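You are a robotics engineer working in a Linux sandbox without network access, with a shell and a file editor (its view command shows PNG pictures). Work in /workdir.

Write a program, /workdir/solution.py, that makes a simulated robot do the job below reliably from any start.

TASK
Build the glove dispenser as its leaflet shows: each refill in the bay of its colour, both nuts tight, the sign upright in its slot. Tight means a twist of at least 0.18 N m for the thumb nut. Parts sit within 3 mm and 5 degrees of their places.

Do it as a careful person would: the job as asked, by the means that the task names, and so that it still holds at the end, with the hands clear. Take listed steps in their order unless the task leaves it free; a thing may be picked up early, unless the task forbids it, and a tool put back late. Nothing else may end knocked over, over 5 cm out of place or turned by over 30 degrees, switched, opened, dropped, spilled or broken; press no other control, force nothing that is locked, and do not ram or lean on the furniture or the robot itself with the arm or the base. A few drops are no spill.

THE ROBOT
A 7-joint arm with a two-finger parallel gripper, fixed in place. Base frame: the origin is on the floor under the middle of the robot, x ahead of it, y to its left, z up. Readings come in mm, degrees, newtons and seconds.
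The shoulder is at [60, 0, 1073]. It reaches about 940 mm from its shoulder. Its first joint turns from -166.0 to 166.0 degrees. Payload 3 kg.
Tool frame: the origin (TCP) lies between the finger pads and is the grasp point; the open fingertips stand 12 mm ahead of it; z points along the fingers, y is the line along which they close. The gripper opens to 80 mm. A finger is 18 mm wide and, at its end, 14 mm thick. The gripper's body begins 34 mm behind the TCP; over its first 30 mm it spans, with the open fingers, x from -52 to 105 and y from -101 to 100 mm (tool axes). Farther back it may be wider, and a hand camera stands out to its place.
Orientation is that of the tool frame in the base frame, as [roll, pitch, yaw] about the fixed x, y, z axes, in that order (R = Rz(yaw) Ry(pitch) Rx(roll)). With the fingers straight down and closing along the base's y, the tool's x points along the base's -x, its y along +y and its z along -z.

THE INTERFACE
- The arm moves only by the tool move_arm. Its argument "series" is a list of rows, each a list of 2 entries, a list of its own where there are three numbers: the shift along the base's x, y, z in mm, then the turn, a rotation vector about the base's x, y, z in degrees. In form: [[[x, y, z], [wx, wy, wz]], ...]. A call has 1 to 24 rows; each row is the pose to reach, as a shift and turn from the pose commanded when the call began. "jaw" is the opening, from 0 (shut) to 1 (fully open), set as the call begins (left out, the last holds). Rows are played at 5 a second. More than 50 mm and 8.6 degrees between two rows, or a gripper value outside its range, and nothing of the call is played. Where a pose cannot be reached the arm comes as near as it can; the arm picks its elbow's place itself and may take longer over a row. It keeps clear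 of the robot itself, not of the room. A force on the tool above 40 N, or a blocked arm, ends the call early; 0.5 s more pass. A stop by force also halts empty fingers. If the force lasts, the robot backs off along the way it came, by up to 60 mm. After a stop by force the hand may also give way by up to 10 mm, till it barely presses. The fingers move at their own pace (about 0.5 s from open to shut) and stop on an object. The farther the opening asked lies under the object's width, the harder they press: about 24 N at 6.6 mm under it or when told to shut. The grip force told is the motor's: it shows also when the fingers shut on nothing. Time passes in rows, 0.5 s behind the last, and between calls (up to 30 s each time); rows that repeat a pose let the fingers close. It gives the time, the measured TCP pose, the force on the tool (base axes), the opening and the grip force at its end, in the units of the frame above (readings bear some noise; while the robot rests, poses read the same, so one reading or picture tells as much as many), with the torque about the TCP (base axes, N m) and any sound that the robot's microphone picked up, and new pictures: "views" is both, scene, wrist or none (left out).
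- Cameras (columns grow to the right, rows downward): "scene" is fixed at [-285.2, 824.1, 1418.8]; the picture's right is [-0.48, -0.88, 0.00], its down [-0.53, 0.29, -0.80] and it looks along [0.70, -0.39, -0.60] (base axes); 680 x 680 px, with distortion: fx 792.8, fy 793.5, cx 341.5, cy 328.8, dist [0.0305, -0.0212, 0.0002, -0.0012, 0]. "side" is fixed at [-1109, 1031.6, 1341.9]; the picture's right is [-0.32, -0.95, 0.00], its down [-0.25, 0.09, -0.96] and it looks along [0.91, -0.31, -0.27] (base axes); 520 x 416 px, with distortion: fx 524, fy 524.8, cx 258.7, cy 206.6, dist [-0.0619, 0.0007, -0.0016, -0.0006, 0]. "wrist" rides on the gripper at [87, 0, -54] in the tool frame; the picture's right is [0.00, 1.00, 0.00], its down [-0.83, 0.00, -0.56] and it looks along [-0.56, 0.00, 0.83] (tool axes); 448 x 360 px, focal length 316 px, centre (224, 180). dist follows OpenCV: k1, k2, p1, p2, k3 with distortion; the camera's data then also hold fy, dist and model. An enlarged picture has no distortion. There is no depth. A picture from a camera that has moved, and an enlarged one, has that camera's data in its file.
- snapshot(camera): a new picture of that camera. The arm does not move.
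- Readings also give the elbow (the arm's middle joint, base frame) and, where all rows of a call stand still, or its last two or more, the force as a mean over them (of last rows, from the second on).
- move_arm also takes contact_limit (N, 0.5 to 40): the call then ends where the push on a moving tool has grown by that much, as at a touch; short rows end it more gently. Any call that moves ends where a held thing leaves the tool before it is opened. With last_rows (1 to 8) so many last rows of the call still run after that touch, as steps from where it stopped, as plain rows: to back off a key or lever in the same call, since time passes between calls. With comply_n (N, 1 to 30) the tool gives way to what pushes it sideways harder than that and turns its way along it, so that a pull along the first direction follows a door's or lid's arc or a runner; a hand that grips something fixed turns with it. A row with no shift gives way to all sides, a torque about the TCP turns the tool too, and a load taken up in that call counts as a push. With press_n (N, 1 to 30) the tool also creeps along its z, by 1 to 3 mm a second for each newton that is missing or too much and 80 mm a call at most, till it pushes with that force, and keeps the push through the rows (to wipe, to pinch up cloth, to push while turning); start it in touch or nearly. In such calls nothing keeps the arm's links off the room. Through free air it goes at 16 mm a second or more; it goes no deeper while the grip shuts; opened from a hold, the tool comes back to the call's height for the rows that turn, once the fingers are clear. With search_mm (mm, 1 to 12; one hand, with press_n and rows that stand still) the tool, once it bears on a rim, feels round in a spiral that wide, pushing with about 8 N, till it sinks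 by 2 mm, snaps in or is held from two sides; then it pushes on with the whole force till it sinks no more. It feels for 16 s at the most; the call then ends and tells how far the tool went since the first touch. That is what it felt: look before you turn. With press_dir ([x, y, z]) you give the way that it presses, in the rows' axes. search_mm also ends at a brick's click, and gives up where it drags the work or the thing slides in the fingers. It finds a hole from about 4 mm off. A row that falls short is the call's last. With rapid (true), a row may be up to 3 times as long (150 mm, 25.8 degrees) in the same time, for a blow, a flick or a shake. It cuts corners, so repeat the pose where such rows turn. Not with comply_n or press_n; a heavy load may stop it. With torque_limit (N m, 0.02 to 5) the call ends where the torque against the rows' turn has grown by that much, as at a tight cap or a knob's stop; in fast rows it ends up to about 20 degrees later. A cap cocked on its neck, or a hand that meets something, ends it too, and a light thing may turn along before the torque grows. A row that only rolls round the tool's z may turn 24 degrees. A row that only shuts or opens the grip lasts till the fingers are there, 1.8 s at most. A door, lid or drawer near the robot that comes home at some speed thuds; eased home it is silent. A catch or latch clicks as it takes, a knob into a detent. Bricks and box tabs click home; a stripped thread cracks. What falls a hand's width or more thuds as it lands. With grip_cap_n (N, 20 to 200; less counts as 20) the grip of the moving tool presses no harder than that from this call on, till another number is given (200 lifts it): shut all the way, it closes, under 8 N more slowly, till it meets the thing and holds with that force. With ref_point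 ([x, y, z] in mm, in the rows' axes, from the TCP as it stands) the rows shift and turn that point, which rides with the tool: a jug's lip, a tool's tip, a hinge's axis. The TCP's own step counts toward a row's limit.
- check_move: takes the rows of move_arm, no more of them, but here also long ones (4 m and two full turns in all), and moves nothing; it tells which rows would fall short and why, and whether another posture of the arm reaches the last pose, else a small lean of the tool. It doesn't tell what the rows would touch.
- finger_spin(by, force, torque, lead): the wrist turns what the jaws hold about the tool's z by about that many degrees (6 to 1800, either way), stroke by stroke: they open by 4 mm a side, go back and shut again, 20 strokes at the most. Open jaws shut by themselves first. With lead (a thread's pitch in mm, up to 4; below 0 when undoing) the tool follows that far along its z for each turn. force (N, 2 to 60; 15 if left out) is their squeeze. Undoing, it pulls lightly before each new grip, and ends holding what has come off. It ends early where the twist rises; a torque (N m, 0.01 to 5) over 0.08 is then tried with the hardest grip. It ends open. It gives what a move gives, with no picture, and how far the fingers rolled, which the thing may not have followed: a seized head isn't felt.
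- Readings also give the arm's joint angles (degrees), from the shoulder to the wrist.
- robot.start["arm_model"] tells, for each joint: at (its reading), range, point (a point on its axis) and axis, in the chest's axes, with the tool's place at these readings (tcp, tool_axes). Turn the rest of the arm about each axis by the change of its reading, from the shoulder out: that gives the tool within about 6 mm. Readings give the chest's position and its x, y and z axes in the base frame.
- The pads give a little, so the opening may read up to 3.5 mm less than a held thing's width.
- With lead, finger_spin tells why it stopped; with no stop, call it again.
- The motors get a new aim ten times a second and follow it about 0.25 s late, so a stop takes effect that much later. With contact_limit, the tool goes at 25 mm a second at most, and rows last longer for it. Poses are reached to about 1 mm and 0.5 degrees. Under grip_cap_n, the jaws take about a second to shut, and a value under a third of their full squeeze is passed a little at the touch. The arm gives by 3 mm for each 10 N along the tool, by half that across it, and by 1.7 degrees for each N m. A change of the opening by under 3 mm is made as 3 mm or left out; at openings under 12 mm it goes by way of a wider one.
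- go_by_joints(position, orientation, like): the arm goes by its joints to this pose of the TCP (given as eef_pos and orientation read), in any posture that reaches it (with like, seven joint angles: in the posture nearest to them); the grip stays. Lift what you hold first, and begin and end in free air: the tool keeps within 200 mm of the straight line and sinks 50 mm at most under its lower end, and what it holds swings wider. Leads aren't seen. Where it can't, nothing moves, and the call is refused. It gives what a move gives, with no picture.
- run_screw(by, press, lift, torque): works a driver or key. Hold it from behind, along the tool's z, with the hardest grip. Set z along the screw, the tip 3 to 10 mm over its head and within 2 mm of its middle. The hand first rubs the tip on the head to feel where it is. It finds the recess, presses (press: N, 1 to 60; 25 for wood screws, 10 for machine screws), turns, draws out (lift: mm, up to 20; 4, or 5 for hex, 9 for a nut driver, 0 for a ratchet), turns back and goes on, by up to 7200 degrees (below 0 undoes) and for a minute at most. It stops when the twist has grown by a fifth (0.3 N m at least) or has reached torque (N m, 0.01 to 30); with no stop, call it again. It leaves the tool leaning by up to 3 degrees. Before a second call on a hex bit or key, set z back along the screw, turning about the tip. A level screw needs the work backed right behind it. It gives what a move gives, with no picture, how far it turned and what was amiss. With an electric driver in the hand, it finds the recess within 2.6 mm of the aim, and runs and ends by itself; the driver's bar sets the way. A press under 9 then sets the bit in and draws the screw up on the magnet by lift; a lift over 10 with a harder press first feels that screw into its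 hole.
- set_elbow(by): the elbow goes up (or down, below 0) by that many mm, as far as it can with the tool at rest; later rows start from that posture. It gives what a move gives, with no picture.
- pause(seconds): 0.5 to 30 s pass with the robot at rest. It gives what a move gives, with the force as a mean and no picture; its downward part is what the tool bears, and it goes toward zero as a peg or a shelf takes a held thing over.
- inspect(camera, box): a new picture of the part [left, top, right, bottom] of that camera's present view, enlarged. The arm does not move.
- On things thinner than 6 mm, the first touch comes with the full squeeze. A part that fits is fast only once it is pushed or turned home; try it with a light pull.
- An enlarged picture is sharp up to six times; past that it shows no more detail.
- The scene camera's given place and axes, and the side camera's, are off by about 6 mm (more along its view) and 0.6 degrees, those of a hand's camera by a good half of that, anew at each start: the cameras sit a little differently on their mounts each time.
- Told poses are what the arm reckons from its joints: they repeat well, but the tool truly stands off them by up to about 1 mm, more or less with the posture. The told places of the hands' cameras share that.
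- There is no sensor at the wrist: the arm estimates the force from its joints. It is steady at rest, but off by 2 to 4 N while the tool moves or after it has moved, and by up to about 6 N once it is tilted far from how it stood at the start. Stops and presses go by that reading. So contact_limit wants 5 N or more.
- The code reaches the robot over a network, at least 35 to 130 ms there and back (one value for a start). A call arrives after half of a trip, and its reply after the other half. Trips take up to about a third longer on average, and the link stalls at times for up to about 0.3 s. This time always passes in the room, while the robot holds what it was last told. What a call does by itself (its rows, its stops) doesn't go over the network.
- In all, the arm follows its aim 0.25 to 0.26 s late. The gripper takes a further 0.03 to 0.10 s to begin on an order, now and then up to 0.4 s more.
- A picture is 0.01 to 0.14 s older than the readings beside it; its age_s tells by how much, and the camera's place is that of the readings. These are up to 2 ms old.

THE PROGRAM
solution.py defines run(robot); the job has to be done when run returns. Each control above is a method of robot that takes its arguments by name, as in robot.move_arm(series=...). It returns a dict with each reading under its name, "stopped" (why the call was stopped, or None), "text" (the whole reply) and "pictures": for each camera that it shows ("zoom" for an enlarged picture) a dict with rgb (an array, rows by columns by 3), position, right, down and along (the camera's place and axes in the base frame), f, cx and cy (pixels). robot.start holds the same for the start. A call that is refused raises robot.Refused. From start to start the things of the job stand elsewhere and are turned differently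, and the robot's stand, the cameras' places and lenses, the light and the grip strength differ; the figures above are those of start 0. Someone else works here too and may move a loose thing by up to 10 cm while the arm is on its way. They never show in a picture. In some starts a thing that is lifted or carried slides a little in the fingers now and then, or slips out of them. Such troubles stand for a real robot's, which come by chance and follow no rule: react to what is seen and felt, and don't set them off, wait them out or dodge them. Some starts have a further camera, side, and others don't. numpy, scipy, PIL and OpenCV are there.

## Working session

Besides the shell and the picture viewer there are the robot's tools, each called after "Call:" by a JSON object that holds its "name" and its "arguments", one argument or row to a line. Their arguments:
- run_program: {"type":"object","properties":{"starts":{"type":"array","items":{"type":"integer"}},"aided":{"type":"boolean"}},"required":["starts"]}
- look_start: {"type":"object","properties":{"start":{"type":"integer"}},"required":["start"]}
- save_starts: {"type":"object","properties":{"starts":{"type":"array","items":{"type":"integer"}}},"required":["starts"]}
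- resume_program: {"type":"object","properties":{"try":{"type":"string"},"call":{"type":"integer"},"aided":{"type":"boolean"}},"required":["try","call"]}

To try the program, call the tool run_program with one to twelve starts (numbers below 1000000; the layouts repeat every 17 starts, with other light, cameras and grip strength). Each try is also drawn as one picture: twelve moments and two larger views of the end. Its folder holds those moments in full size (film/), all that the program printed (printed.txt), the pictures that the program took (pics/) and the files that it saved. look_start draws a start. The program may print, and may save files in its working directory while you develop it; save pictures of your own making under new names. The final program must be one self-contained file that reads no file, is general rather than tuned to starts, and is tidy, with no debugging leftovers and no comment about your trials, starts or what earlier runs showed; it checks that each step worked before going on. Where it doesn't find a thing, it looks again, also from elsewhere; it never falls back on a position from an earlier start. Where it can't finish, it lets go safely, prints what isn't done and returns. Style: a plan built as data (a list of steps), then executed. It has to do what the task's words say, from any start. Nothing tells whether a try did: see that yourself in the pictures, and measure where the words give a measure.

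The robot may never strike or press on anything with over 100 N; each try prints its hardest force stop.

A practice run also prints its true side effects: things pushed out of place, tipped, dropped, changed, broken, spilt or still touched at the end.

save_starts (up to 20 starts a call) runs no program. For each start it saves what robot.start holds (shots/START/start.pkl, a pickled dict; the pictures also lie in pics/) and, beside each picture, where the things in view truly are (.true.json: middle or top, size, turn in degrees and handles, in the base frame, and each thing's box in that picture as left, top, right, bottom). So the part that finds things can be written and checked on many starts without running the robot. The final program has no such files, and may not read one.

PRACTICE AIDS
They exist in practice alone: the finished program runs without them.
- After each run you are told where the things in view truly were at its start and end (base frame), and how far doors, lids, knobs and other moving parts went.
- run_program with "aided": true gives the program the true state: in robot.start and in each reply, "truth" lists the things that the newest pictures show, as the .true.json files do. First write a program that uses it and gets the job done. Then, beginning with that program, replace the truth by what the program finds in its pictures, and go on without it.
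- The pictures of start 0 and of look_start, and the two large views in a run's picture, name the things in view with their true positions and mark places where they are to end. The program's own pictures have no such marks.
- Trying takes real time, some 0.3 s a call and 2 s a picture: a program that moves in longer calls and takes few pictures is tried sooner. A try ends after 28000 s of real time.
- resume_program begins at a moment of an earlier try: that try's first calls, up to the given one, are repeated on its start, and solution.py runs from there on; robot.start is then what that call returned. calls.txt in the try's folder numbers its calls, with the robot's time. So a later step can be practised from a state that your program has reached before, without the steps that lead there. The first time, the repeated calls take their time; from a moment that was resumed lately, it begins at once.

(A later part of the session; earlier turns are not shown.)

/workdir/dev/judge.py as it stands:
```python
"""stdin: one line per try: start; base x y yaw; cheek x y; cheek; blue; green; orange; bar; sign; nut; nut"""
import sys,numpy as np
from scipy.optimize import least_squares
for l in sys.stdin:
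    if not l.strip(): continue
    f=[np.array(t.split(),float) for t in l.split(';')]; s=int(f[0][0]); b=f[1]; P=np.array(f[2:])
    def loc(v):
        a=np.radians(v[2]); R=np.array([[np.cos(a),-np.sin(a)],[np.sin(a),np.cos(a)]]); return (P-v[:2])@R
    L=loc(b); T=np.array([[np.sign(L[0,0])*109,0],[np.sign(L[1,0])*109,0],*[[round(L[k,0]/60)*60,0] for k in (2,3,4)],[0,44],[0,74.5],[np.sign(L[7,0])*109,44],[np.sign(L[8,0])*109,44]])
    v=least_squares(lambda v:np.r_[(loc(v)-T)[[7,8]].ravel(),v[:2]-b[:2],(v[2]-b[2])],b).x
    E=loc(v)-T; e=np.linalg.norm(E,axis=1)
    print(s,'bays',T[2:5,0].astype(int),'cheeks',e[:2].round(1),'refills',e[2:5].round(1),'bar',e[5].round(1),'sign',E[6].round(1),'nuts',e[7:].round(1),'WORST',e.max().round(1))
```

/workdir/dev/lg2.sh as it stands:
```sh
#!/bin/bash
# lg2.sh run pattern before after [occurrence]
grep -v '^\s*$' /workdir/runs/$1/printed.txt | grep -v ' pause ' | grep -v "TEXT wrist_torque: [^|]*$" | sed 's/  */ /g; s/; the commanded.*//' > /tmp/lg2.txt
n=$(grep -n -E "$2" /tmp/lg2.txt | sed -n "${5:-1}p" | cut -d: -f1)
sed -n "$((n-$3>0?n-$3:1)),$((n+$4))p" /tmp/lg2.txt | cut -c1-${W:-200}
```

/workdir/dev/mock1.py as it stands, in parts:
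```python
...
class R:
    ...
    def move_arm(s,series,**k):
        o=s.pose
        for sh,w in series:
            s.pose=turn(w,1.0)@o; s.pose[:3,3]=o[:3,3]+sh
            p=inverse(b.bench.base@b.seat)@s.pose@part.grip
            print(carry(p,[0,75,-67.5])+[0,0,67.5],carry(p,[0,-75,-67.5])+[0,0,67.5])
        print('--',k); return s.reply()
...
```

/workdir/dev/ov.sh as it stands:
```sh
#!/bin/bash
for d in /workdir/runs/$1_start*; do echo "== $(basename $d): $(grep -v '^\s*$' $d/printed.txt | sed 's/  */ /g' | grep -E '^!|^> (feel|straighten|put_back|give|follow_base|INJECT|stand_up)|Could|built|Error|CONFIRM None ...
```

Call:
{"name": "run_program", "arguments": {
  "starts": [174,175,176,177,178,179,180,181,182,183,184,185]
}}

```text
start 174: the program ran to its end; ended at 1416 s after 886 calls; force stops 0; side effects: none; picture: runs/055_start174/film.png
truly, at the start (base frame, mm): dispenser base middle [468.0, 521.0, 774.0], turned -138.0 degrees; side cheek middle [150.0, 600.0, 760.0], turned -51.0 degrees; side cheek middle [200.0, 538.0, 760.0], turned -51.0 degrees; blue glove refill middle [256.0, 718.0, 760.0], turned -51.0 degrees; green glove refill middle [297.0, 666.0, 760.0], turned -51.0 degrees; orange glove refill middle [338.0, 615.0, 760.0], turned -51.0 degrees; keeper bar middle [611.0, 338.0, 729.0], turned 35.0 degrees; gloves sign middle [718.0, 300.0, 791.0], turned 35.0 degrees; thumb nut middle [613.0, 232.0, 731.0], turned -55.0 degrees; thumb nut middle [564.0, 197.0, 731.0], turned -55.0 degrees
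truly, at the end (base frame, mm): dispenser base middle [469.0, 520.0, 774.0], turned -138.0 degrees; side cheek middle [550.0, 592.0, 768.0], turned 42.0 degrees; side cheek middle [387.0, 448.0, 768.0], turned 42.0 degrees; blue glove refill middle [514.0, 559.0, 768.0], turned 41.0 degrees; green glove refill middle [469.0, 520.0, 768.0], turned 42.0 degrees; orange glove refill middle [424.0, 480.0, 768.0], turned 42.0 degrees; keeper bar middle [498.0, 487.0, 810.0], turned 41.0 degrees; gloves sign middle [519.0, 464.0, 800.0], turned 42.0 degrees; thumb nut middle [416.0, 414.0, 822.0], turned 77.0 degrees; thumb nut middle [579.0, 559.0, 822.0], turned -41.0 degrees
truly, parts that move: upper organiser drawer slides from 0 (shut) to 145 (open) mm: 0 at the start, 0 to 0 on the way, 0 at the end; lower organiser drawer slides from 0 (shut) to 145 (open) mm: 0 at the start, 0 to 0 on the way, 0 at the end

start 175: the program ran to its end; ended at 1185 s after 824 calls; force stops 0; side effects: none; picture: runs/055_start175/film.png
truly, at the start (base frame, mm): dispenser base middle [494.0, 514.0, 774.0], turned -124.0 degrees; side cheek middle [167.0, 625.0, 760.0], turned -46.0 degrees; side cheek middle [223.0, 567.0, 760.0], turned -46.0 degrees; blue glove refill middle [261.0, 752.0, 760.0], turned -46.0 degrees; green glove refill middle [307.0, 704.0, 760.0], turned -46.0 degrees; orange glove refill middle [353.0, 657.0, 760.0], turned -46.0 degrees; keeper bar middle [658.0, 348.0, 729.0], turned 39.0 degrees; gloves sign middle [767.0, 317.0, 791.0], turned 39.0 degrees; thumb nut middle [667.0, 242.0, 731.0], turned -51.0 degrees; thumb nut middle [620.0, 204.0, 731.0], turned -51.0 degrees
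truly, at the end (base frame, mm): dispenser base middle [495.0, 514.0, 774.0], turned -124.0 degrees; side cheek middle [556.0, 604.0, 768.0], turned 55.0 degrees; side cheek middle [434.0, 424.0, 768.0], turned 56.0 degrees; blue glove refill middle [529.0, 564.0, 768.0], turned 56.0 degrees; green glove refill middle [496.0, 514.0, 768.0], turned 56.0 degrees; orange glove refill middle [462.0, 465.0, 768.0], turned 56.0 degrees; keeper bar middle [531.0, 490.0, 810.0], turned 56.0 degrees; gloves sign middle [556.0, 472.0, 799.0], turned 56.0 degrees; thumb nut middle [470.0, 399.0, 822.0], turned 165.0 degrees; thumb nut middle [592.0, 580.0, 822.0], turned 98.0 degrees
truly, parts that move: upper organiser drawer slides from 0 (shut) to 145 (open) mm: 0 at the start, 0 to 0 on the way, 0 at the end; lower organiser drawer slides from 0 (shut) to 145 (open) mm: 0 at the start, 0 to 0 on the way, 0 at the end

start 176: the program ran to its end; ended at 1037 s after 679 calls; force stops 0; side effects: none; picture: runs/055_start176/film.png
truly, at the start (base frame, mm): dispenser base middle [469.0, 513.0, 774.0], turned -49.0 degrees; side cheek middle [178.0, 633.0, 760.0], turned -43.0 degrees; side cheek middle [236.0, 579.0, 760.0], turned -43.0 degrees; blue glove refill middle [265.0, 765.0, 760.0], turned -43.0 degrees; green glove refill middle [313.0, 720.0, 760.0], turned -43.0 degrees; orange glove refill middle [362.0, 675.0, 760.0], turned -43.0 degrees; keeper bar middle [635.0, 339.0, 729.0], turned 42.0 degrees; gloves sign middle [746.0, 313.0, 791.0], turned 42.0 degrees; thumb nut middle [649.0, 234.0, 731.0], turned -48.0 degrees; thumb nut middle [604.0, 194.0, 731.0], turned -48.0 degrees
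truly, at the end (base frame, mm): dispenser base middle [468.0, 511.0, 774.0], turned -50.0 degrees; side cheek middle [399.0, 596.0, 768.0], turned 130.0 degrees; side cheek middle [538.0, 427.0, 768.0], turned -50.0 degrees; blue glove refill middle [431.0, 557.0, 768.0], turned 130.0 degrees; green glove refill middle [468.0, 511.0, 768.0], turned -50.0 degrees; orange glove refill middle [506.0, 465.0, 768.0], turned -50.0 degrees; keeper bar middle [502.0, 539.0, 810.0], turned 130.0 degrees; gloves sign middle [526.0, 559.0, 799.0], turned 130.0 degrees; thumb nut middle [571.0, 455.0, 822.0], turned -90.0 degrees; thumb nut middle [432.0, 623.0, 822.0], turned 83.0 degrees
truly, parts that move: upper organiser drawer slides from 0 (shut) to 145 (open) mm: 0 at the start, 0 to 0 on the way, 0 at the end; lower organiser drawer slides from 0 (shut) to 145 (open) mm: 0 at the start, 0 to 0 on the way, 0 at the end

start 177: the program ran to its end; ended at 1108 s after 682 calls; force stops 0; side effects: none; picture: runs/055_start177/film.png
truly, at the start (base frame, mm): dispenser base middle [522.0, 491.0, 774.0], turned 40.0 degrees; side cheek middle [239.0, 629.0, 760.0], turned -44.0 degrees; side cheek middle [297.0, 573.0, 760.0], turned -44.0 degrees; blue glove refill middle [329.0, 759.0, 760.0], turned -44.0 degrees; green glove refill middle [376.0, 713.0, 760.0], turned -44.0 degrees; orange glove refill middle [424.0, 667.0, 760.0], turned -44.0 degrees; keeper bar middle [658.0, 315.0, 729.0], turned 59.0 degrees; gloves sign middle [771.0, 322.0, 791.0], turned 59.0 degrees; thumb nut middle [701.0, 218.0, 731.0], turned -31.0 degrees; thumb nut middle [670.0, 166.0, 731.0], turned -31.0 degrees; dispenser fittings tray middle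 [699.0, 290.0, 729.0], turned -31.0 degrees
truly, at the end (base frame, mm): dispenser base middle [522.0, 491.0, 774.0], turned 40.0 degrees; side cheek middle [439.0, 420.0, 768.0], turned 40.0 degrees; side cheek middle [606.0, 561.0, 768.0], turned 40.0 degrees; blue glove refill middle [477.0, 452.0, 768.0], turned 40.0 degrees; green glove refill middle [522.0, 491.0, 768.0], turned 40.0 degrees; orange glove refill middle [568.0, 529.0, 768.0], turned 40.0 degrees; keeper bar middle [494.0, 524.0, 810.0], turned 40.0 degrees; gloves sign middle [474.0, 548.0, 799.0], turned 40.0 degrees; thumb nut middle [577.0, 595.0, 822.0], turned -165.0 degrees; thumb nut middle [410.0, 455.0, 822.0], turned -176.0 degrees; dispenser fittings tray middle [698.0, 290.0, 729.0], turned -31.0 degrees
truly, parts that move: upper organiser drawer slides from 0 (shut) to 145 (open) mm: 0 at the start, 0 to 0 on the way, 0 at the end; lower organiser drawer slides from 0 (shut) to 145 (open) mm: 0 at the start, 0 to 0 on the way, 0 at the end

start 178: the program ran to its end; ended at 1082 s after 731 calls; force stops 0; side effects: none; picture: runs/055_start178/film.png
truly, at the start (base frame, mm): dispenser base middle [476.0, 437.0, 774.0], turned 29.0 degrees; side cheek middle [282.0, 650.0, 760.0], turned -47.0 degrees; side cheek middle [337.0, 591.0, 760.0], turned -47.0 degrees; blue glove refill middle [378.0, 775.0, 760.0], turned -47.0 degrees; green glove refill middle [423.0, 727.0, 760.0], turned -47.0 degrees; orange glove refill middle [469.0, 679.0, 760.0], turned -47.0 degrees; keeper bar middle [652.0, 264.0, 729.0], turned 41.0 degrees; gloves sign middle [762.0, 237.0, 791.0], turned 41.0 degrees; thumb nut middle [665.0, 158.0, 731.0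], turned -49.0 degrees; thumb nut middle [620.0, 118.0, 731.0], turned -49.0 degrees; refill tray middle [367.0, 674.0, 725.0], turned -47.0 degrees
truly, at the end (base frame, mm): dispenser base middle [477.0, 437.0, 774.0], turned 29.0 degrees; side cheek middle [382.0, 383.0, 768.0], turned 29.0 degrees; side cheek middle [572.0, 490.0, 768.0], turned 30.0 degrees; blue glove refill middle [425.0, 407.0, 768.0], turned 30.0 degrees; green glove refill middle [477.0, 437.0, 768.0], turned 29.0 degrees; orange glove refill middle [529.0, 467.0, 768.0], turned 29.0 degrees; keeper bar middle [455.0, 475.0, 810.0], turned 30.0 degrees; gloves sign middle [440.0, 501.0, 799.0], turned 29.0 degrees; thumb nut middle [550.0, 528.0, 822.0], turned -88.0 degrees; thumb nut middle [360.0, 422.0, 822.0], turned -176.0 degrees; refill tray middle [367.0, 674.0, 725.0], turned -47.0 degrees
truly, parts that move: upper organiser drawer slides from 0 (shut) to 145 (open) mm: 0 at the start, 0 to 0 on the way, 0 at the end; lower organiser drawer slides from 0 (shut) to 145 (open) mm: 0 at the start, 0 to 0 on the way, 0 at the end

start 179: the program ran to its end; ended at 1073 s after 716 calls; force stops 0; side effects: none; picture: runs/055_start179/film.png
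truly, at the start (base frame, mm): dispenser base middle [338.0, 371.0, 774.0], turned 73.0 degrees; side cheek middle [91.0, 542.0, 760.0], turned -46.0 degrees; side cheek middle [147.0, 484.0, 760.0], turned -46.0 degrees; blue glove refill middle [185.0, 669.0, 760.0], turned -46.0 degrees; green glove refill middle [231.0, 622.0, 760.0], turned -46.0 degrees; orange glove refill middle [277.0, 575.0, 760.0], turned -46.0 degrees; keeper bar middle [515.0, 208.0, 729.0], turned 40.0 degrees; gloves sign middle [625.0, 178.0, 791.0], turned 40.0 degrees; thumb nut middle [526.0, 102.0, 731.0], turned -50.0 degrees; thumb nut middle [480.0, 63.0, 731.0], turned -50.0 degrees; dispenser fittings tray middle [546.0, 171.0, 729.0], turned -50.0 degrees
truly, at the end (base frame, mm): dispenser base middle [337.0, 370.0, 774.0], turned 73.0 degrees; side cheek middle [370.0, 473.0, 768.0], turned -107.0 degrees; side cheek middle [304.0, 265.0, 768.0], turned -108.0 degrees; blue glove refill middle [318.0, 314.0, 768.0], turned -107.0 degrees; green glove refill middle [336.0, 371.0, 768.0], turned -107.0 degrees; orange glove refill middle [356.0, 428.0, 768.0], turned -107.0 degrees; keeper bar middle [294.0, 383.0, 810.0], turned 73.0 degrees; gloves sign middle [266.0, 392.0, 800.0], turned 73.0 degrees; thumb nut middle [327.0, 487.0, 822.0], turned -168.0 degrees; thumb nut middle [262.0, 279.0, 822.0], turned -95.0 degrees; dispenser fittings tray middle [546.0, 171.0, 729.0], turned -50.0 degrees
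truly, parts that move: upper organiser drawer slides from 0 (shut) to 145 (open) mm: 0 at the start, 0 to 0 on the way, 0 at the end; lower organiser drawer slides from 0 (shut) to 145 (open) mm: 0 at the start, 0 to 0 on the way, 0 at the end

start 180: the program ran to its end; ended at 1159 s after 737 calls; force stops 0; side effects: none; picture: runs/055_start180/film.png
truly, at the start (base frame, mm): dispenser base middle [382.0, 492.0, 774.0], turned -157.0 degrees; side cheek middle [96.0, 637.0, 760.0], turned -47.0 degrees; side cheek middle [150.0, 578.0, 760.0], turned -47.0 degrees; blue glove refill middle [192.0, 762.0, 760.0], turned -47.0 degrees; green glove refill middle [237.0, 714.0, 760.0], turned -47.0 degrees; orange glove refill middle [282.0, 665.0, 760.0], turned -47.0 degrees; keeper bar middle [527.0, 295.0, 729.0], turned 28.0 degrees; gloves sign middle [628.0, 242.0, 791.0], turned 28.0 degrees; thumb nut middle [515.0, 189.0, 731.0], turned -62.0 degrees; thumb nut middle [462.0, 161.0, 731.0], turned -62.0 degrees; refill tray middle [180.0, 660.0, 725.0], turned -47.0 degrees
truly, at the end (base frame, mm): dispenser base middle [383.0, 492.0, 774.0], turned -157.0 degrees; side cheek middle [283.0, 450.0, 768.0], turned 23.0 degrees; side cheek middle [484.0, 534.0, 768.0], turned 23.0 degrees; blue glove refill middle [439.0, 515.0, 768.0], turned 23.0 degrees; green glove refill middle [383.0, 492.0, 768.0], turned 23.0 degrees; orange glove refill middle [329.0, 468.0, 768.0], turned 23.0 degrees; keeper bar middle [400.0, 452.0, 810.0], turned 23.0 degrees; gloves sign middle [414.0, 424.0, 799.0], turned -157.0 degrees; thumb nut middle [301.0, 409.0, 822.0], turned -132.0 degrees; thumb nut middle [501.0, 494.0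, 822.0], turned -73.0 degrees; refill tray middle [180.0, 660.0, 725.0], turned -47.0 degrees
truly, parts that move: upper organiser drawer slides from 0 (shut) to 145 (open) mm: 0 at the start, 0 to 0 on the way, 0 at the end; lower organiser drawer slides from 0 (shut) to 145 (open) mm: 0 at the start, 0 to 0 on the way, 0 at the end

start 181: the program ran to its end; ended at 1158 s after 771 calls; force stops 0; side effects: none; picture: runs/055_start181/film.png
truly, at the start (base frame, mm): dispenser base middle [318.0, 563.0, 774.0], turned -48.0 degrees; side cheek middle [6.0, 664.0, 760.0], turned -48.0 degrees; side cheek middle [59.0, 605.0, 760.0], turned -48.0 degrees; blue glove refill middle [104.0, 788.0, 760.0], turned -48.0 degrees; green glove refill middle [149.0, 739.0, 760.0], turned -48.0 degrees; orange glove refill middle [193.0, 690.0, 760.0], turned -48.0 degrees; keeper bar middle [479.0, 406.0, 729.0], turned 38.0 degrees; gloves sign middle [588.0, 374.0, 791.0], turned 38.0 degrees; thumb nut middle [487.0, 300.0, 731.0], turned -52.0 degrees; thumb nut middle [440.0, 263.0, 731.0], turned -52.0 degrees
truly, at the end (base frame, mm): dispenser base middle [319.0, 563.0, 774.0], turned -48.0 degrees; side cheek middle [245.0, 644.0, 768.0], turned 132.0 degrees; side cheek middle [393.0, 482.0, 768.0], turned -48.0 degrees; blue glove refill middle [279.0, 607.0, 768.0], turned -48.0 degrees; green glove refill middle [319.0, 563.0, 768.0], turned 132.0 degrees; orange glove refill middle [359.0, 519.0, 768.0], turned -48.0 degrees; keeper bar middle [351.0, 592.0, 810.0], turned 132.0 degrees; gloves sign middle [375.0, 612.0, 800.0], turned 132.0 degrees; thumb nut middle [425.0, 511.0, 822.0], turned -82.0 degrees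; thumb nut middle [278.0, 673.0, 822.0], turned 80.0 degrees
truly, parts that move: upper organiser drawer slides from 0 (shut) to 145 (open) mm: 0 at the start, 0 to 0 on the way, 0 at the end; lower organiser drawer slides from 0 (shut) to 145 (open) mm: 0 at the start, 0 to 0 on the way, 0 at the end

start 182: the program ran to its end; ended at 1059 s after 703 calls; force stops 0; side effects: none; picture: runs/055_start182/film.png
truly, at the start (base frame, mm): dispenser base middle [297.0, 554.0, 774.0], turned -155.0 degrees; side cheek middle [15.0, 692.0, 760.0], turned -47.0 degrees; side cheek middle [70.0, 634.0, 760.0], turned -47.0 degrees; blue glove refill middle [111.0, 818.0, 760.0], turned -47.0 degrees; green glove refill middle [156.0, 770.0, 760.0], turned -47.0 degrees; orange glove refill middle [202.0, 722.0, 760.0], turned -47.0 degrees; keeper bar middle [423.0, 342.0, 729.0], turned 51.0 degrees; gloves sign middle [536.0, 335.0, 791.0], turned 51.0 degrees; thumb nut middle [454.0, 240.0, 731.0], turned -39.0 degrees; thumb nut middle [416.0, 193.0, 731.0], turned -39.0 degrees
truly, at the end (base frame, mm): dispenser base middle [298.0, 552.0, 774.0], turned -155.0 degrees; side cheek middle [397.0, 598.0, 768.0], turned 25.0 degrees; side cheek middle [199.0, 507.0, 768.0], turned 25.0 degrees; blue glove refill middle [353.0, 577.0, 768.0], turned 25.0 degrees; green glove refill middle [298.0, 551.0, 768.0], turned 25.0 degrees; orange glove refill middle [244.0, 526.0, 768.0], turned 25.0 degrees; keeper bar middle [316.0, 512.0, 810.0], turned 25.0 degrees; gloves sign middle [329.0, 484.0, 800.0], turned -155.0 degrees; thumb nut middle [217.0, 466.0, 822.0], turned 41.0 degrees; thumb nut middle [415.0, 558.0, 822.0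], turned -55.0 degrees
truly, parts that move: upper organiser drawer slides from 0 (shut) to 145 (open) mm: 0 at the start, 0 to 0 on the way, 0 at the end; lower organiser drawer slides from 0 (shut) to 145 (open) mm: 0 at the start, 0 to 0 on the way, 0 at the end

start 183: the program ran to its end; ended at 1282 s after 854 calls; force stops 0; side effects: none; picture: runs/055_start183/film.png
truly, at the start (base frame, mm): dispenser base middle [442.0, 470.0, 774.0], turned -49.0 degrees; side cheek middle [209.0, 657.0, 760.0], turned -41.0 degrees; side cheek middle [270.0, 605.0, 760.0], turned -41.0 degrees; blue glove refill middle [291.0, 792.0, 760.0], turned -41.0 degrees; green glove refill middle [341.0, 749.0, 760.0], turned -41.0 degrees; orange glove refill middle [391.0, 706.0, 760.0], turned -41.0 degrees; keeper bar middle [621.0, 326.0, 729.0], turned 48.0 degrees; gloves sign middle [733.0, 313.0, 791.0], turned 48.0 degrees; thumb nut middle [647.0, 223.0, 731.0], turned -42.0 degrees; thumb nut middle [607.0, 178.0, 731.0], turned -42.0 degrees
truly, at the end (base frame, mm): dispenser base middle [437.0, 469.0, 774.0], turned -49.0 degrees; side cheek middle [366.0, 551.0, 768.0], turned 131.0 degrees; side cheek middle [508.0, 387.0, 768.0], turned -49.0 degrees; blue glove refill middle [397.0, 515.0, 768.0], turned -49.0 degrees; green glove refill middle [437.0, 469.0, 768.0], turned -49.0 degrees; orange glove refill middle [476.0, 424.0, 768.0], turned -49.0 degrees; keeper bar middle [470.0, 498.0, 810.0], turned 131.0 degrees; gloves sign middle [494.0, 518.0, 799.0], turned 131.0 degrees; thumb nut middle [541.0, 415.0, 822.0], turned -95.0 degrees; thumb nut middle [399.0, 580.0, 822.0], turned 84.0 degrees
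truly, parts that move: upper organiser drawer slides from 0 (shut) to 145 (open) mm: 0 at the start, 0 to 0 on the way, 0 at the end; lower organiser drawer slides from 0 (shut) to 145 (open) mm: 0 at the start, 0 to 0 on the way, 0 at the end

start 184: the program ran to its end; ended at 1118 s after 713 calls; force stops 1, the hardest at 40 N; side effects: none; picture: runs/055_start184/film.png
truly, at the start (base frame, mm): dispenser base middle [421.0, 531.0, 774.0], turned -39.0 degrees; side cheek middle [127.0, 660.0, 760.0], turned -45.0 degrees; side cheek middle [183.0, 604.0, 760.0], turned -45.0 degrees; blue glove refill middle [219.0, 789.0, 760.0], turned -45.0 degrees; green glove refill middle [265.0, 742.0, 760.0], turned -45.0 degrees; orange glove refill middle [312.0, 695.0, 760.0], turned -45.0 degrees; keeper bar middle [571.0, 348.0, 729.0], turned 52.0 degrees; gloves sign middle [684.0, 342.0, 791.0], turned 52.0 degrees; thumb nut middle [603.0, 247.0, 731.0], turned -38.0 degrees; thumb nut middle [567.0, 199.0, 731.0], turned -38.0 degrees
truly, at the end (base frame, mm): dispenser base middle [422.0, 525.0, 774.0], turned -41.0 degrees; side cheek middle [339.0, 596.0, 768.0], turned 139.0 degrees; side cheek middle [505.0, 454.0, 768.0], turned 139.0 degrees; blue glove refill middle [376.0, 565.0, 768.0], turned -41.0 degrees; green glove refill middle [421.0, 526.0, 768.0], turned -41.0 degrees; orange glove refill middle [467.0, 486.0, 768.0], turned 139.0 degrees; keeper bar middle [451.0, 559.0, 810.0], turned 139.0 degrees; gloves sign middle [471.0, 581.0, 799.0], turned 139.0 degrees; thumb nut middle [533.0, 487.0, 822.0], turned -94.0 degrees; thumb nut middle [368.0, 630.0, 822.0], turned -152.0 degrees
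truly, parts that move: upper organiser drawer slides from 0 (shut) to 145 (open) mm: 0 at the start, 0 to 0 on the way, 0 at the end; lower organiser drawer slides from 0 (shut) to 145 (open) mm: 0 at the start, 0 to 0 on the way, 0 at the end

start 185: the program ran to its end; ended at 1088 s after 714 calls; force stops 0; side effects: none; picture: runs/055_start185/film.png
truly, at the start (base frame, mm): dispenser base middle [498.0, 463.0, 774.0], turned 24.0 degrees; side cheek middle [198.0, 562.0, 760.0], turned -44.0 degrees; side cheek middle [255.0, 507.0, 760.0], turned -44.0 degrees; blue glove refill middle [288.0, 693.0, 760.0], turned -44.0 degrees; green glove refill middle [335.0, 647.0, 760.0], turned -44.0 degrees; orange glove refill middle [383.0, 601.0, 760.0], turned -44.0 degrees; keeper bar middle [604.0, 257.0, 729.0], turned 55.0 degrees; gloves sign middle [718.0, 258.0, 791.0], turned 55.0 degrees; thumb nut middle [642.0, 158.0, 731.0], turned -35.0 degrees; thumb nut middle [608.0, 109.0, 731.0], turned -35.0 degrees
truly, at the end (base frame, mm): dispenser base middle [497.0, 462.0, 774.0], turned 24.0 degrees; side cheek middle [597.0, 506.0, 768.0], turned 24.0 degrees; side cheek middle [398.0, 418.0, 768.0], turned 23.0 degrees; blue glove refill middle [442.0, 438.0, 768.0], turned 24.0 degrees; green glove refill middle [497.0, 463.0, 768.0], turned 24.0 degrees; orange glove refill middle [553.0, 487.0, 768.0], turned 24.0 degrees; keeper bar middle [480.0, 503.0, 810.0], turned -157.0 degrees; gloves sign middle [468.0, 531.0, 800.0], turned 24.0 degrees; thumb nut middle [580.0, 546.0, 822.0], turned 52.0 degrees; thumb nut middle [380.0, 459.0, 822.0], turned 158.0 degrees
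truly, parts that move: upper organiser drawer slides from 0 (shut) to 145 (open) mm: 0 at the start, 0 to 0 on the way, 0 at the end; lower organiser drawer slides from 0 (shut) to 145 (open) mm: 0 at the start, 0 to 0 on the way, 0 at the end
```

```bash
cd /workdir && dev/ov.sh 055 && python dev/judge.py <<'E'
174;469 520 -138;550 592;387 448;514 559;469 520;424 480;498 487;519 464;416 414;579 559
175;495 514 -124;556 604;434 424;529 564;496 514;462 465;531 490;556 472;470 399;592 580
176;468 511 -50;399 596;538 427;431 557;468 511;506 465;502 539;526 559;571 455;432 623
177;522 491 40;439 420;606 561;477 452;522 491;568 529;494 524;474 548;577 595;410 455
178;477 437 29;382 383;572 490;425 407;477 437;529 467;455 475;440 501;550 528;360 422
179;337 370 73;370 473;304 265;318 314;336 371;356 428;294 383;266 392;327 487;262 279
180;383 492 -157;283 450;484 534;439 515;383 492;329 468;400 452;414 424;301 409;501 494
181;319 563 -48;245 644;393 482;279 607;319 563;359 519;351 592;375 612;425 511;278 673
182;298 552 -155;397 598;199 507;353 577;298 551;244 526;316 512;329 484;217 466;415 558
183;437 469 -49;366 551;508 387;397 515;437 469;476 424;470 498;494 518;541 415;399 580
184;422 525 -41;339 596;505 454;376 565;421 526;467 486;451 559;471 581;533 487;368 630
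185;497 462 24;597 506;398 418;442 438;497 463;553 487;480 503;468 531;580 546;380 459
E
for d in runs/055_start*; do echo "$(basename $d) $(grep -E '^> tighten|HEIGHT stands_fast' $d/printed.txt | awk '/tighten/{printf " |"} /HEIGHT/{printf " %s", substr($NF,1,1)}') seat $(grep 'SEAT thumb' $d/printed.txt | sed 's/.*\[//' | awk '{printf "%s ",$3}')"; done
```

```text
== 055_start174: ! line_up: stopped in row 14: the held thing left the tool|2 > stand_up blue refill|! take: stopped in row 5: the held thing left the tool|The dispenser is built.|
== 055_start175: > straighten|> feel_round|! insert: the cheek does not go into its place|! insert: stopped in row 4: the held thing left the tool|The dispenser is built.|
== 055_start176: The dispenser is built.|
== 055_start177: The dispenser is built.|
== 055_start178: ! line_up: stopped in row 4: the held thing left the tool|The dispenser is built.|
== 055_start179: The dispenser is built.|
== 055_start180: The dispenser is built.|
== 055_start181: ! surround: the blue refill is not where it was|The dispenser is built.|
== 055_start182: The dispenser is built.|
== 055_start183: ! line_up: stopped in row 1: the held thing left the tool|! surround: the orange refill is not where it was|> feel_round|> straighten|The dispenser is built.|
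== 055_start184: > straighten|> feel_round|STOP#199|> feel_round|The dispenser is built.|
== 055_start185: > straighten|! surround: the thumb nut is not where it was|The dispenser is built.|
174 bays [-60   0  60] cheeks [0.  0.8] refills [0.8 0.6 0.4] bar 0.4 sign [-0.8  0.6] nuts [0.4 0.2] WORST 1.0
175 bays [-60   0  60] cheeks [0.6 0.4] refills [0.8 1.3 1.1] bar 0.6 sign [ 0.6 -0.1] nuts [0.2 0.2] WORST 1.3
176 bays [-60   0  60] cheeks [1.4 0.7] refills [1.5 0.3 0.2] bar 0.4 sign [0.2 1. ] nuts [0.2 0.1] WORST 1.5
177 bays [-60   0  60] cheeks [1.3 0.7] refills [1.3 0.2 0.8] bar 1.0 sign [-0.2 -0.2] nuts [0.1 0.1] WORST 1.3
178 bays [-60   0  60] cheeks [0.8 0.2] refills [0.9 0.5 1. ] bar 0.2 sign [-0.6 -0.5] nuts [0.4 0. ] WORST 1.0
179 bays [-60   0  60] cheeks [1.4 0.9] refills [1.6 1.3 1.7] bar 0.7 sign [ 0.  -0.5] nuts [0.1 0.3] WORST 1.7
180 bays [-60   0  60] cheeks [0.7 0.7] refills [0.6 0.5 0.8] bar 0.9 sign [-1.4 -0. ] nuts [0.6 0.2] WORST 1.4
181 bays [-60   0  60] cheeks [0.9 0.9] refills [0.4 0.4 0.9] bar 0.6 sign [1.1 0.2] nuts [0.5 0.4] WORST 1.1
182 bays [-60   0  60] cheeks [0.5 1. ] refills [0.9 1.  1. ] bar 0.2 sign [0.2 0.3] nuts [0.3 0.1] WORST 1.0
183 bays [-60   0  60] cheeks [0.6 0.7] refills [0.9 0.3 0.6] bar 0.4 sign [0.1 0.9] nuts [0.3 0.2] WORST 0.9
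184 bays [-60   0  60] cheeks [0.7 0.8] refills [0.7 1.2 0.2] bar 0.7 sign [ 0.6 -0.1] nuts [0.1 0.3] WORST 1.2
185 bays [-60   0  60] cheeks [0.5 0.8] refills [0.4 1.  1.1] bar 0.6 sign [0.6 0.4] nuts [0.3 0.1] WORST 1.1
055_start174  | F F T T | F T T seat 0.2 0.06 0.71 -0.34 
055_start175  | T T | F T T seat 0.07 nut nut 0.47 -0.06 0.38 
055_start176  | F T T | F T T seat -0.04 -0.26 0.15 0.11 
055_start177  | T T | T T seat 0.48 0.38 0.08 0.03 
055_start178  | T T | F T T seat 0.31 -0.05 0.11 0.05 
055_start179  | T T | F T T seat 0.53 0.31 -0.06 -0.05 
055_start180  | T F T T | F T T seat -0.57 -0.68 0.24 -0.4 
055_start181  | T T | F T T seat 0.33 0.17 0.07 0.54 
055_start182  | F T T | F T T seat 0.21 0.02 0.13 0.41 
055_start183  | F T T | F F T T seat 0.45 0.53 -0.6 -0.6 
055_start184  | T T | T T seat 0.39 -0.02 0.26 0.57 
055_start185  | F F T T | T T seat 0.2 0.2 0.02 0.11 
```

```bash
cd /workdir && W=260 dev/lg2.sh 055_start184 "passed its limit" 26 32 | sed 's/ q\[[^]]*\]//' | cut -c1-230
```

```text
 #174 t238 move_a 8 [[156.6, -221.1, -1.1], [0.0, -0.2, 6.1]] -> [363.8, 558.5, 953.6] F[1.0, 0.6, -0.9] g39.4/38.9 
 FIT26 see_load x1 sup 0.97 col 1.00 seen 0.62 moved [ 0.92 -0.03 -0.19 -0.11 0.39 0.13] at [371.96 570.27 920.68] yaw 140.81 pics [177, 178]
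 FIT27 refit_base x1 sup 0.95 col 0.50 seen 0.34 moved [-0.03 0.01 -0.39 0.04 0.02 0.04] at [419.92 532.51 731.7 ] yaw -38.98 pics [177, 178]
 #179 t242 move_a 5 [[9.1, 9.0, -129.9], [0.2, 0.5, 0.2]] -> [372.8, 567.8, 823.4] F[-0.2, 1.2, -1.3] g39.4/38.7 
 FIT28 see_load x1 sup 1.00 col 1.00 seen 0.63 moved [-0.39 -0.17 0.08 -0.01 0.33 -0.06] at [381.11 579.47 790.82] yaw 141.32 pics [181, 182]
 FIT29 refit_base x1 sup 0.95 col 0.50 seen 0.26 moved [-0.15 0. 0.05 0.01 0. 0.04] at [419.8 532.6 731.75] yaw -38.94 pics [181, 182]
 FIT30 refine_base x1 sup 1.00 col 0.50 seen 0.08 moved [ 0.05 0.02 0.02 -0. 0. -0. ] at [419.85 532.59 731.77] yaw -38.94 pics [182]
> insert
 #183 t245 move_a 2 [[-8.0, -9.4, -3.0], [0.2, 0.1, -0.3]] -> [365.6, 559.0, 820.6] F[0.9, 1.3, -1.4] g39.4/38.9 
 #184 t246 move_a 2 [[-0.0, -0.0, -5.0], [0.0, 0.0, 0.0]] -> [365.3, 559.0, 815.7] F[0.9, 0.9, -2.2] g39.4/39.0 
 #185 t247 move_a 2 [[0.0, 0.0, 0.0], [0.1, 0.1, 0.1]] -> [365.2, 558.9, 815.7] F[0.8, 1.0, -2.3] g39.4/39.4 
 #186 t248 move_a 2 [[0.0, 0.0, 0.0], [0.2, 0.1, 0.1]] -> [365.2, 558.8, 815.5] F[0.5, 1.0, -2.4] g39.4/39.1 
 #187 t249 move_a 2 [[0.0, 0.0, 0.0], [-0.1, 0.1, -0.1]] -> [365.3, 558.8, 815.5] F[0.6, 0.9, -2.5] g39.4/39.1 
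 #188 t250 move_a 2 [[0.0, 0.0, 0.0], [-0.1, 0.1, -0.1]] -> [365.3, 559.0, 815.3] F[0.8, 1.5, -2.2] g39.4/38.5 
 #189 t251 move_a 2 [[-0.1, -0.3, 0.0], [0.0, 0.0, 0.0]] -> [365.3, 559.0, 815.3] F[0.9, 1.4, -2.2] g39.4/38.6 
 #190 t252 move_a 2 [[-0.1, -0.3, 0.0], [0.0, 0.0, 0.0]] -> [364.5, 558.1, 816.1] F[0.9, 1.7, -1.9] g39.4/39.0 
 #191 t253 move_a 2 [[0.3, 0.2, -0.0], [0.0, 0.0, 0.0]] -> [365.5, 558.0, 815.8] F[0.8, 1.7, -1.9] g39.4/39.5 
 #192 t254 move_a 2 [[-0.3, 0.3, -0.0], [0.0, 0.0, 0.0]] -> [365.2, 558.5, 815.6] F[0.9, 1.9, -1.8] g39.4/38.9 
 #193 t256 move_a 5 [[-0.0, -0.0, -9.0], [0.0, 0.0, 0.0]] {'contact_limit': 10} -> [364.7, 558.5, 806.9] F[2.1, 1.8, -0.1] g39.4/39.1 
 OFF [ 0.21 0.12 6.3 0.17 -0.15 -0.09]
 OFF [ 0.21 0.12 6.3 0.17 -0.15 -0.09]
 #194 t258 move_a 7 [[-0.0, -0.0, -9.3], [0.0, 0.0, 0.0]] {'contact_limit': 10} -> [364.6, 559.1, 800.3] F[1.5, -0.2, 8.1] g39.4/39.1 
 FIT31 see_load x1 sup 0.99 col 0.99 seen 0.53 moved [ 0.21 -0.38 0.9 -0.99 -0.02 -0.01] at [373.23 571.68 768.4 ] yaw 140.95 pics [197]
 OFF [ 0.85 -1.23 0.6 -1.22 -0.06 -0.11]
> let_go
 #198 t262 move_a 2 [[0.0, 0.0, 0.0], [0.0, 0.0, 0.0]] {'jaw': 0.48} -> [364.8, 559.3, 800.2] F[1.3, 2.7, 0.0] g39.8/20.4 
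 #199 t263 move_a 2 [[0.0, 0.0, 0.0], [0.0, 0.0, 0.0]] {'jaw': 0.55} -> [365.0, 559.3, 800.4] F[1.4, 2.4, -0.6] g48.6/0.0 stopped in row 2: the force on the tool passed its limit at 40 N (the readings are from after the stop)
 TEXT mean force: [1.12, 1.33, 2.22] | wrist_torque: [-0.37, 0.21, 0.1] | stops so far: 1, the hardest at 40 N | stopped in row 2: the force on the tool passed its limit at 40 N (the readings are from after the stop)
 #200 t264 move_a 2 [[0.0, 0.0, 0.0], [0.0, 0.0, 0.0]] {'jaw': 0.55} -> [364.9, 559.4, 800.3] F[1.4, 2.5, -0.7] g43.9/0.0 
 #201 t266 move_a 7 [[0.0, 0.0, 50.0], [0.0, 0.0, 0.0]] -> [364.8, 559.7, 850.6] F[-0.3, 2.0, -2.1] g43.9/0.0 
> check_seat blue refill
 #202 t267 move_a 3 [[0.0, 0.0, 43.1], [0.0, 0.0, 0.0]] -> [364.5, 560.1, 893.6] F[-0.7, 1.4, -1.3] g43.9/0.1 
 #203 t268 move_a 4 [[-8.1, -10.2, 59.8], [-12.6, 9.1, 0.1]] {'jaw': 1.0} -> [356.7, 549.7, 953.7] F[1.7, 1.5, -1.6] g79.6/0.0 
 FIT32 refit_base x1 sup 0.93 col 1.00 seen 0.64 moved [-0.06 -0.4 0.16 -0.02 -0.01 -0.07] at [419.55 532.31 731.93] yaw -39.01 pics [205]
 #206 t273 move_a 11 [[29.5, -2.2, -0.2], [0.1, 0.1, 70.0]] {'jaw': 1.0} -> [386.6, 547.7, 953.0] F[-1.0, 2.2, -1.0] g79.6/0.1 
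 FIT33 refit_base x1 sup 0.93 col 1.00 seen 0.45 moved [-0.13 -0.36 0.28 -0.01 0. -0.01] at [419.22 532.11 732.21] yaw -39.02 pics [208]
 FIT34 pose_at_seat x1 sup 0.97 col 1.00 seen 0.93 moved [ 0.68 -0.34 -0.23 0.34 0.16 0.06] at [372.24 570.49 768.01] yaw 141.04 pics [205, 208]
 SEAT blue refill [ 0.68 -0.34 -0.23 0.34 0.16 0.06]
> fit green refill
> survey
 PARTS [('sign', [683.5, 343.8, 791.4]), ('green refill', [264.0, 743.9, 759.2]), ('orange refill', [310.9, 697.2, 759.0]), ('keeper bar', [569.7, 349.5, 729.4]), ('thumb nut', [602.5, 248.0, 732.0]), ('thumb nut', [565.8, 200.5, 
 GRASP green refill cost 0.88 gap 52.0 grip [ 0. -0. 31.5] pitch 0 posture [31.78 29.59] [162.06 5. ]
> surround green refill
 GRASP green refill cost 0.88 gap 52.0 grip [ 0. -0. 31.5] pitch 0 posture [31.78 29.59] [162.06 5. ]
 #209 t278 move_a 12 [[-122.5, 196.2, -59.5], [8.7, -1.3, -75.5]] {'jaw': 1.0} -> [263.1, 743.2, 893.8] F[0.8, 0.5, -1.0] g79.6/0.0 
 #210 t280 move_a 3 [[0.9, 0.7, -43.1], [0.2, 0.2, -0.5]] {'jaw': 1.0, 'contact_limit': 12} -> [264.5, 743.9, 850.8] F[-0.6, 1.8, -0.7] g79.6/0.1 
 FIT35 see_loose x1 sup 1.00 col 1.00 seen 1.00 moved [-0.06 0.72 0.41 0.16 -0.02 -0.04] at [263.52 743.34 759.6 ] yaw 135.04 pics [212]
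 GRASP green refill cost 0.63 gap 52.0 grip [ 0. -0. 31.5] pitch 0 posture [32.48 29.65] [162.06 5. ]
 #213 t284 move_a 2 [[-1.0, -0.7, -35.3], [-0.3, 0.1, 0.4]] {'jaw': 0.65, 'contact_limit': 12} -> [263.3, 743.8, 815.8] F[1.3, 2.6, -1.3] g51.7/0.0 
 FIT36 see_loose x1 sup 1.00 col 0.97 seen 0.99 moved [-0.03 0.37 0.2 -0.1 -0.04 -0.01] at [263.28 743.05 759.81] yaw 135.02 pics [215]
 #216 t286 move_a 2 [[0.0, 0.0, 0.0], [0.2, 0.1, -0.0]] -> [263.5, 743.3, 815.7] F[1.1, 2.6, -1.8] g51.7/0.0 
 #217 t288 move_a 5 [[-0.0, -0.0, -24.4], [0.0, 0.0, 0.0]] {'contact_limit': 7} -> [263.2, 743.7, 790.9] F[0.4, 3.6, -1.0] g51.7/0.2 
> take green refill
 #218 t289 move_a 2 [[0.0, 0.0, 0.0], [0.0, 0.0, 0.0]] {'jaw': 0.0} -> [263.2, 743.6, 791.2] F[0.6, 3.6, -1.5] g39.4/39.4 
 #219 t290 move_a 5 [[0.0, 0.0, 25.0], [0.0, 0.0, 0.0]] -> [264.2, 743.2, 816.1] F[-0.6, 2.4, -3.4] g39.4/38.7 
> line_up
 #220 t292 move_a 6 [[0.0, 0.0, 136.7], [0.0, 0.0, 0.0]] -> [263.8, 743.6, 952.4] F[0.2, 1.6, -0.6] g39.8/39.3 
 #221 t295 move_a 8 [[155.3, -211.8, 0.2], [0.1, -0.3, 5.9]] -> [419.6, 531.4, 953.1] F[0.0, 1.4, -2.1] g39.8/38.9 
 FIT37 see_load x1 sup 1.00 col 1.00 seen 0.67 moved [ 1.04 -0.12 -0.11 0.02 0.35 0.17] at [418.44 532.19 921.49] yaw 141.17 pics [224, 225]
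```

```bash
cd /workdir && awk '/^> stands_fast/{f=1;s=""} f&&/ g[0-9]/{match($0,/ g[0-9.]+/);s=s substr($0,RSTART+2,RLENGTH-2) " "} /HEIGHT stands_fast/{print s,$NF;f=0} /HEIGHT follow/{print "h",$NF} /^> tighten/{print}' runs/055_start180/printed.txt; W=200 dev/lg2.sh 055_start175 "SEAT thumb nut None" 10 22 | sed 's/ q\[[^]]*\]//'
```

```text
> tighten left thumb nut
h 5.623423719756829
h 1.6233821893854383
25.1 24.9 24.9 25.1 24.9 24.9 25.1 24.9 24.9 37.8  True
h 1.3422356178825794
24.4 24.4 24.4 24.4 24.4 24.4 24.4 24.4 24.4 38.5  False
h -0.2780909733266981
24.9 24.6 25.1 24.9 24.4 24.4 24.9 25.1 24.6 37.6  True
h -0.08279541774197696
24.6 24.4 24.6 25.1 24.9 24.4 24.4 24.9 25.1 38.1  True
> tighten right thumb nut
h 5.546772893221146
h 1.9785047917822567
24.4 24.4 24.4 24.4 24.4 24.4 24.4 24.4 24.4 38.5  False
h -0.26793953240337487
24.4 25.1 24.9 24.4 24.4 24.9 25.1 24.6 24.4 38.5  True
h -0.32604309330133674
25.1 25.1 25.1 24.6 24.4 24.9 25.1 24.6 24.4 38.5  True
> recover
 #567 t776 move_a 2 [[0.0, 0.0, 0.0], [0.0, 0.0, 0.0]] {'jaw': 0.15} -> [456.6, 408.3, 863.6] F[2.1, -1.8, 1.4] g12.0/0.0 
 #568 t778 move_a 4 [[0.0, 0.0, 29.4], [0.0, 0.0, 0.0]] -> [456.1, 408.6, 892.8] F[1.3, -2.8, -0.1] g12.0/0.0 
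> fit right thumb nut
> check_seat thumb nut
 #569 t779 move_a 4 [[37.3, -23.1, 92.9], [-11.5, -16.4, -0.0]] {'jaw': 1.0} -> [493.8, 385.0, 986.2] F[2.1, -1.2, 0.0] g80.1/0.1 
 FIT96 refit_base x1 sup 0.83 col 0.89 seen 0.49 moved [ 0.05 -0.21 0.16 0.03 0.01 0.16] at [494.72 514.87 731.38] yaw -124.14 pics [571]
 #572 t783 move_a 11 [[-29.8, -11.9, -0.4], [-0.2, -0.3, -70.0]] {'jaw': 1.0} -> [463.6, 373.3, 985.2] F[2.4, -1.1, 0.2] g80.1/0.0 
 FIT97 refit_base x1 sup 0.85 col 0.50 seen 0.58 moved [-0.62 0.41 -0.78 0.01 -0.02 -0.01] at [495.41 515.15 730.61] yaw -124.15 pics [574]
 FIT98 pose_at_seat x1 sup 0.21 col 0.33 seen 1.00 moved [-0.02 0.3 -0.49 -0.03 0.05 -0. ] at [470.84 400.43 827.2 ] yaw -124.15 pics [571, 574]
 SEAT thumb nut None
 #575 t788 move_a 10 [[-20.3, 21.6, -0.1], [0.3, -0.0, -66.2]] {'jaw': 1.0} -> [443.4, 394.8, 985.4] F[2.7, -2.0, 2.0] g80.1/0.0 
 FIT99 refit_base x1 sup 0.95 col 0.94 seen 0.38 moved [-0.59 0.06 -0.36 -0.01 0. 0.04] at [495.79 515.6 730.25] yaw -124.11 pics [577]
 #578 t792 move_a 11 [[23.2, -21.6, -0.0], [-0.3, -0.2, 70.0]] {'jaw': 1.0} -> [466.5, 373.0, 985.1] F[0.4, -0.2, 1.7] g80.1/0.1 
 FIT100 refit_base x1 sup 0.87 col 0.50 seen 0.56 moved [ 0.31 -0.59 0.3 0.01 -0. -0.02] at [495.12 515.68 730.54] yaw -124.12 pics [580]
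 FIT101 pose_at_seat x1 sup 0.17 col 0.80 seen 1.00 moved [ 0.47 0.29 0.77 0.44 0.05 -0. ] at [470.34 400.54 828.39] yaw -124.13 pics [577, 580]
 SEAT thumb nut None
> survey
 #581 t796 move_a 9 [[240.3, -83.1, 35.7], [-4.7, 3.8, -55.0]] {'jaw': 1.0} -> [707.3, 289.5, 1021.0] F[1.0, -3.3, 1.5] g80.1/0.1 
 NUTZOOM sup 0.33 col 1.00 seen 0.86 at [925.41 575.59 730.61] pic 585
> confirm sign
 #586 t801 move_a 8 [[23.2, -72.9, 59.1], [6.2, -5.6, 44.8]] {'jaw': 1.0} -> [729.5, 217.2, 1080.0] F[0.0, -1.8, 1.5] g80.1/0.1 
 CONFIRM [766.96 318.66 790.57]
 #589 t805 move_a 10 [[-317.2, 142.5, -59.0], [-6.8, 4.5, -23.2]] {'jaw': 1.0} -> [412.4, 360.3, 1021.2] F[2.4, -2.0, 1.1] g80.1/0.1 
> spot_fallen thumb nut
 #593 t809 move_a 3 [[38.1, 39.3, 26.7], [-7.3, 7.1, -0.3]] {'jaw': 1.0} -> [450.5, 399.3, 1047.7] F[1.1, -2.7, 1.4] g80.1/0.1 
 #596 t813 move_a 11 [[32.4, -56.5, -0.3], [20.8, -3.3, 70.8]] {'jaw': 1.0} -> [483.8, 342.1, 1047.7] F[-0.2, -0.3, -1.5] g80.1/0.1 
 #601 t820 move_a 20 [[-117.4, 104.7, -0.0], [0.7, -0.1, -139.8]] {'jaw': 1.0} -> [365.4, 447.7, 1047.7] F[2.9, -2.5, 0.8] g80.1/0.1 
 FIT102 spot_fallen x5 sup 0.82 col 1.00 seen 1.00 moved [ 0.39 0.52 -9.72 -7.4 4.34 -0.06] at [444.55 417.91 812.44] yaw -0.03 pics [595, 599, 600, 603, 604]
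 FIT103 spot_fallen x5 sup 0.53 col 1.00 seen 0.22 moved [ 0.94 7.41 -11.18 2. 0.75 0.26] at [592.21 534.63 726.7 ] yaw -0.21 pics [595, 599, 600, 603, 604]
 FIT104 spot_fallen x5 sup 0.48 col 0.62 seen 0.88 moved [ -0.65 -2.26 -11.3 -14.65 4.71 0.63] at [490.79 473.95 796.82] yaw 0.37 pics [595, 599, 600, 603, 604]
 FIT105 spot_fallen x5 sup 0.00 col 0.00 seen 0.00 moved [0. 0. 0. 0. 0. 0.] at [481.95 523.96 728.04] yaw 0.00 pics [595, 599, 600, 603, 604]
 FIT106 spot_fallen x5 sup 0.49 col 0.50 seen 0.40 moved [ 0.84 3.21 -5.83 -2.01 0.08 0.02] at [601.29 539.17 722.21] yaw 0.02 pics [595, 599, 600, 603, 604]
```

```bash
cd /workdir && cat > solution.py <<'E'
import numpy as np
def run(robot):
    Z=[[[0,0,0],[0,0,0]]]
    def jaw(g,rows=2):
        r=robot.move_arm(series=Z*rows,jaw=g/80)
        print(f"ask {g:.1f} -> t {r['time_s']:.1f} gap {r['finger_gap']} grip {r['finger_force']} F {r['contact_force']} pos {r['eef_pos']} {r['stopped'] or ''}"[:170])
        return r
    print('start',robot.start['finger_gap'],robot.start['finger_force'])
    for seq in ([38.4,44],[38.4,44],[38.4,44],[38.4,41.5,44.6],[38.4,41.5,44.6],[38.4,41.5,44.6],[38.4,42.5],[38.4,42.5],[44],[44],[42],[42]):
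        print('--',seq)
        for g in seq: jaw(g)
        jaw(0)
E
sed -n 196,200p runs/055_start184/calls.txt
```

```text
196 260.1 s pause
197 260.2 s snapshot
198 261.8 s move_arm
199 262.6 s move_arm
200 263.6 s move_arm
```

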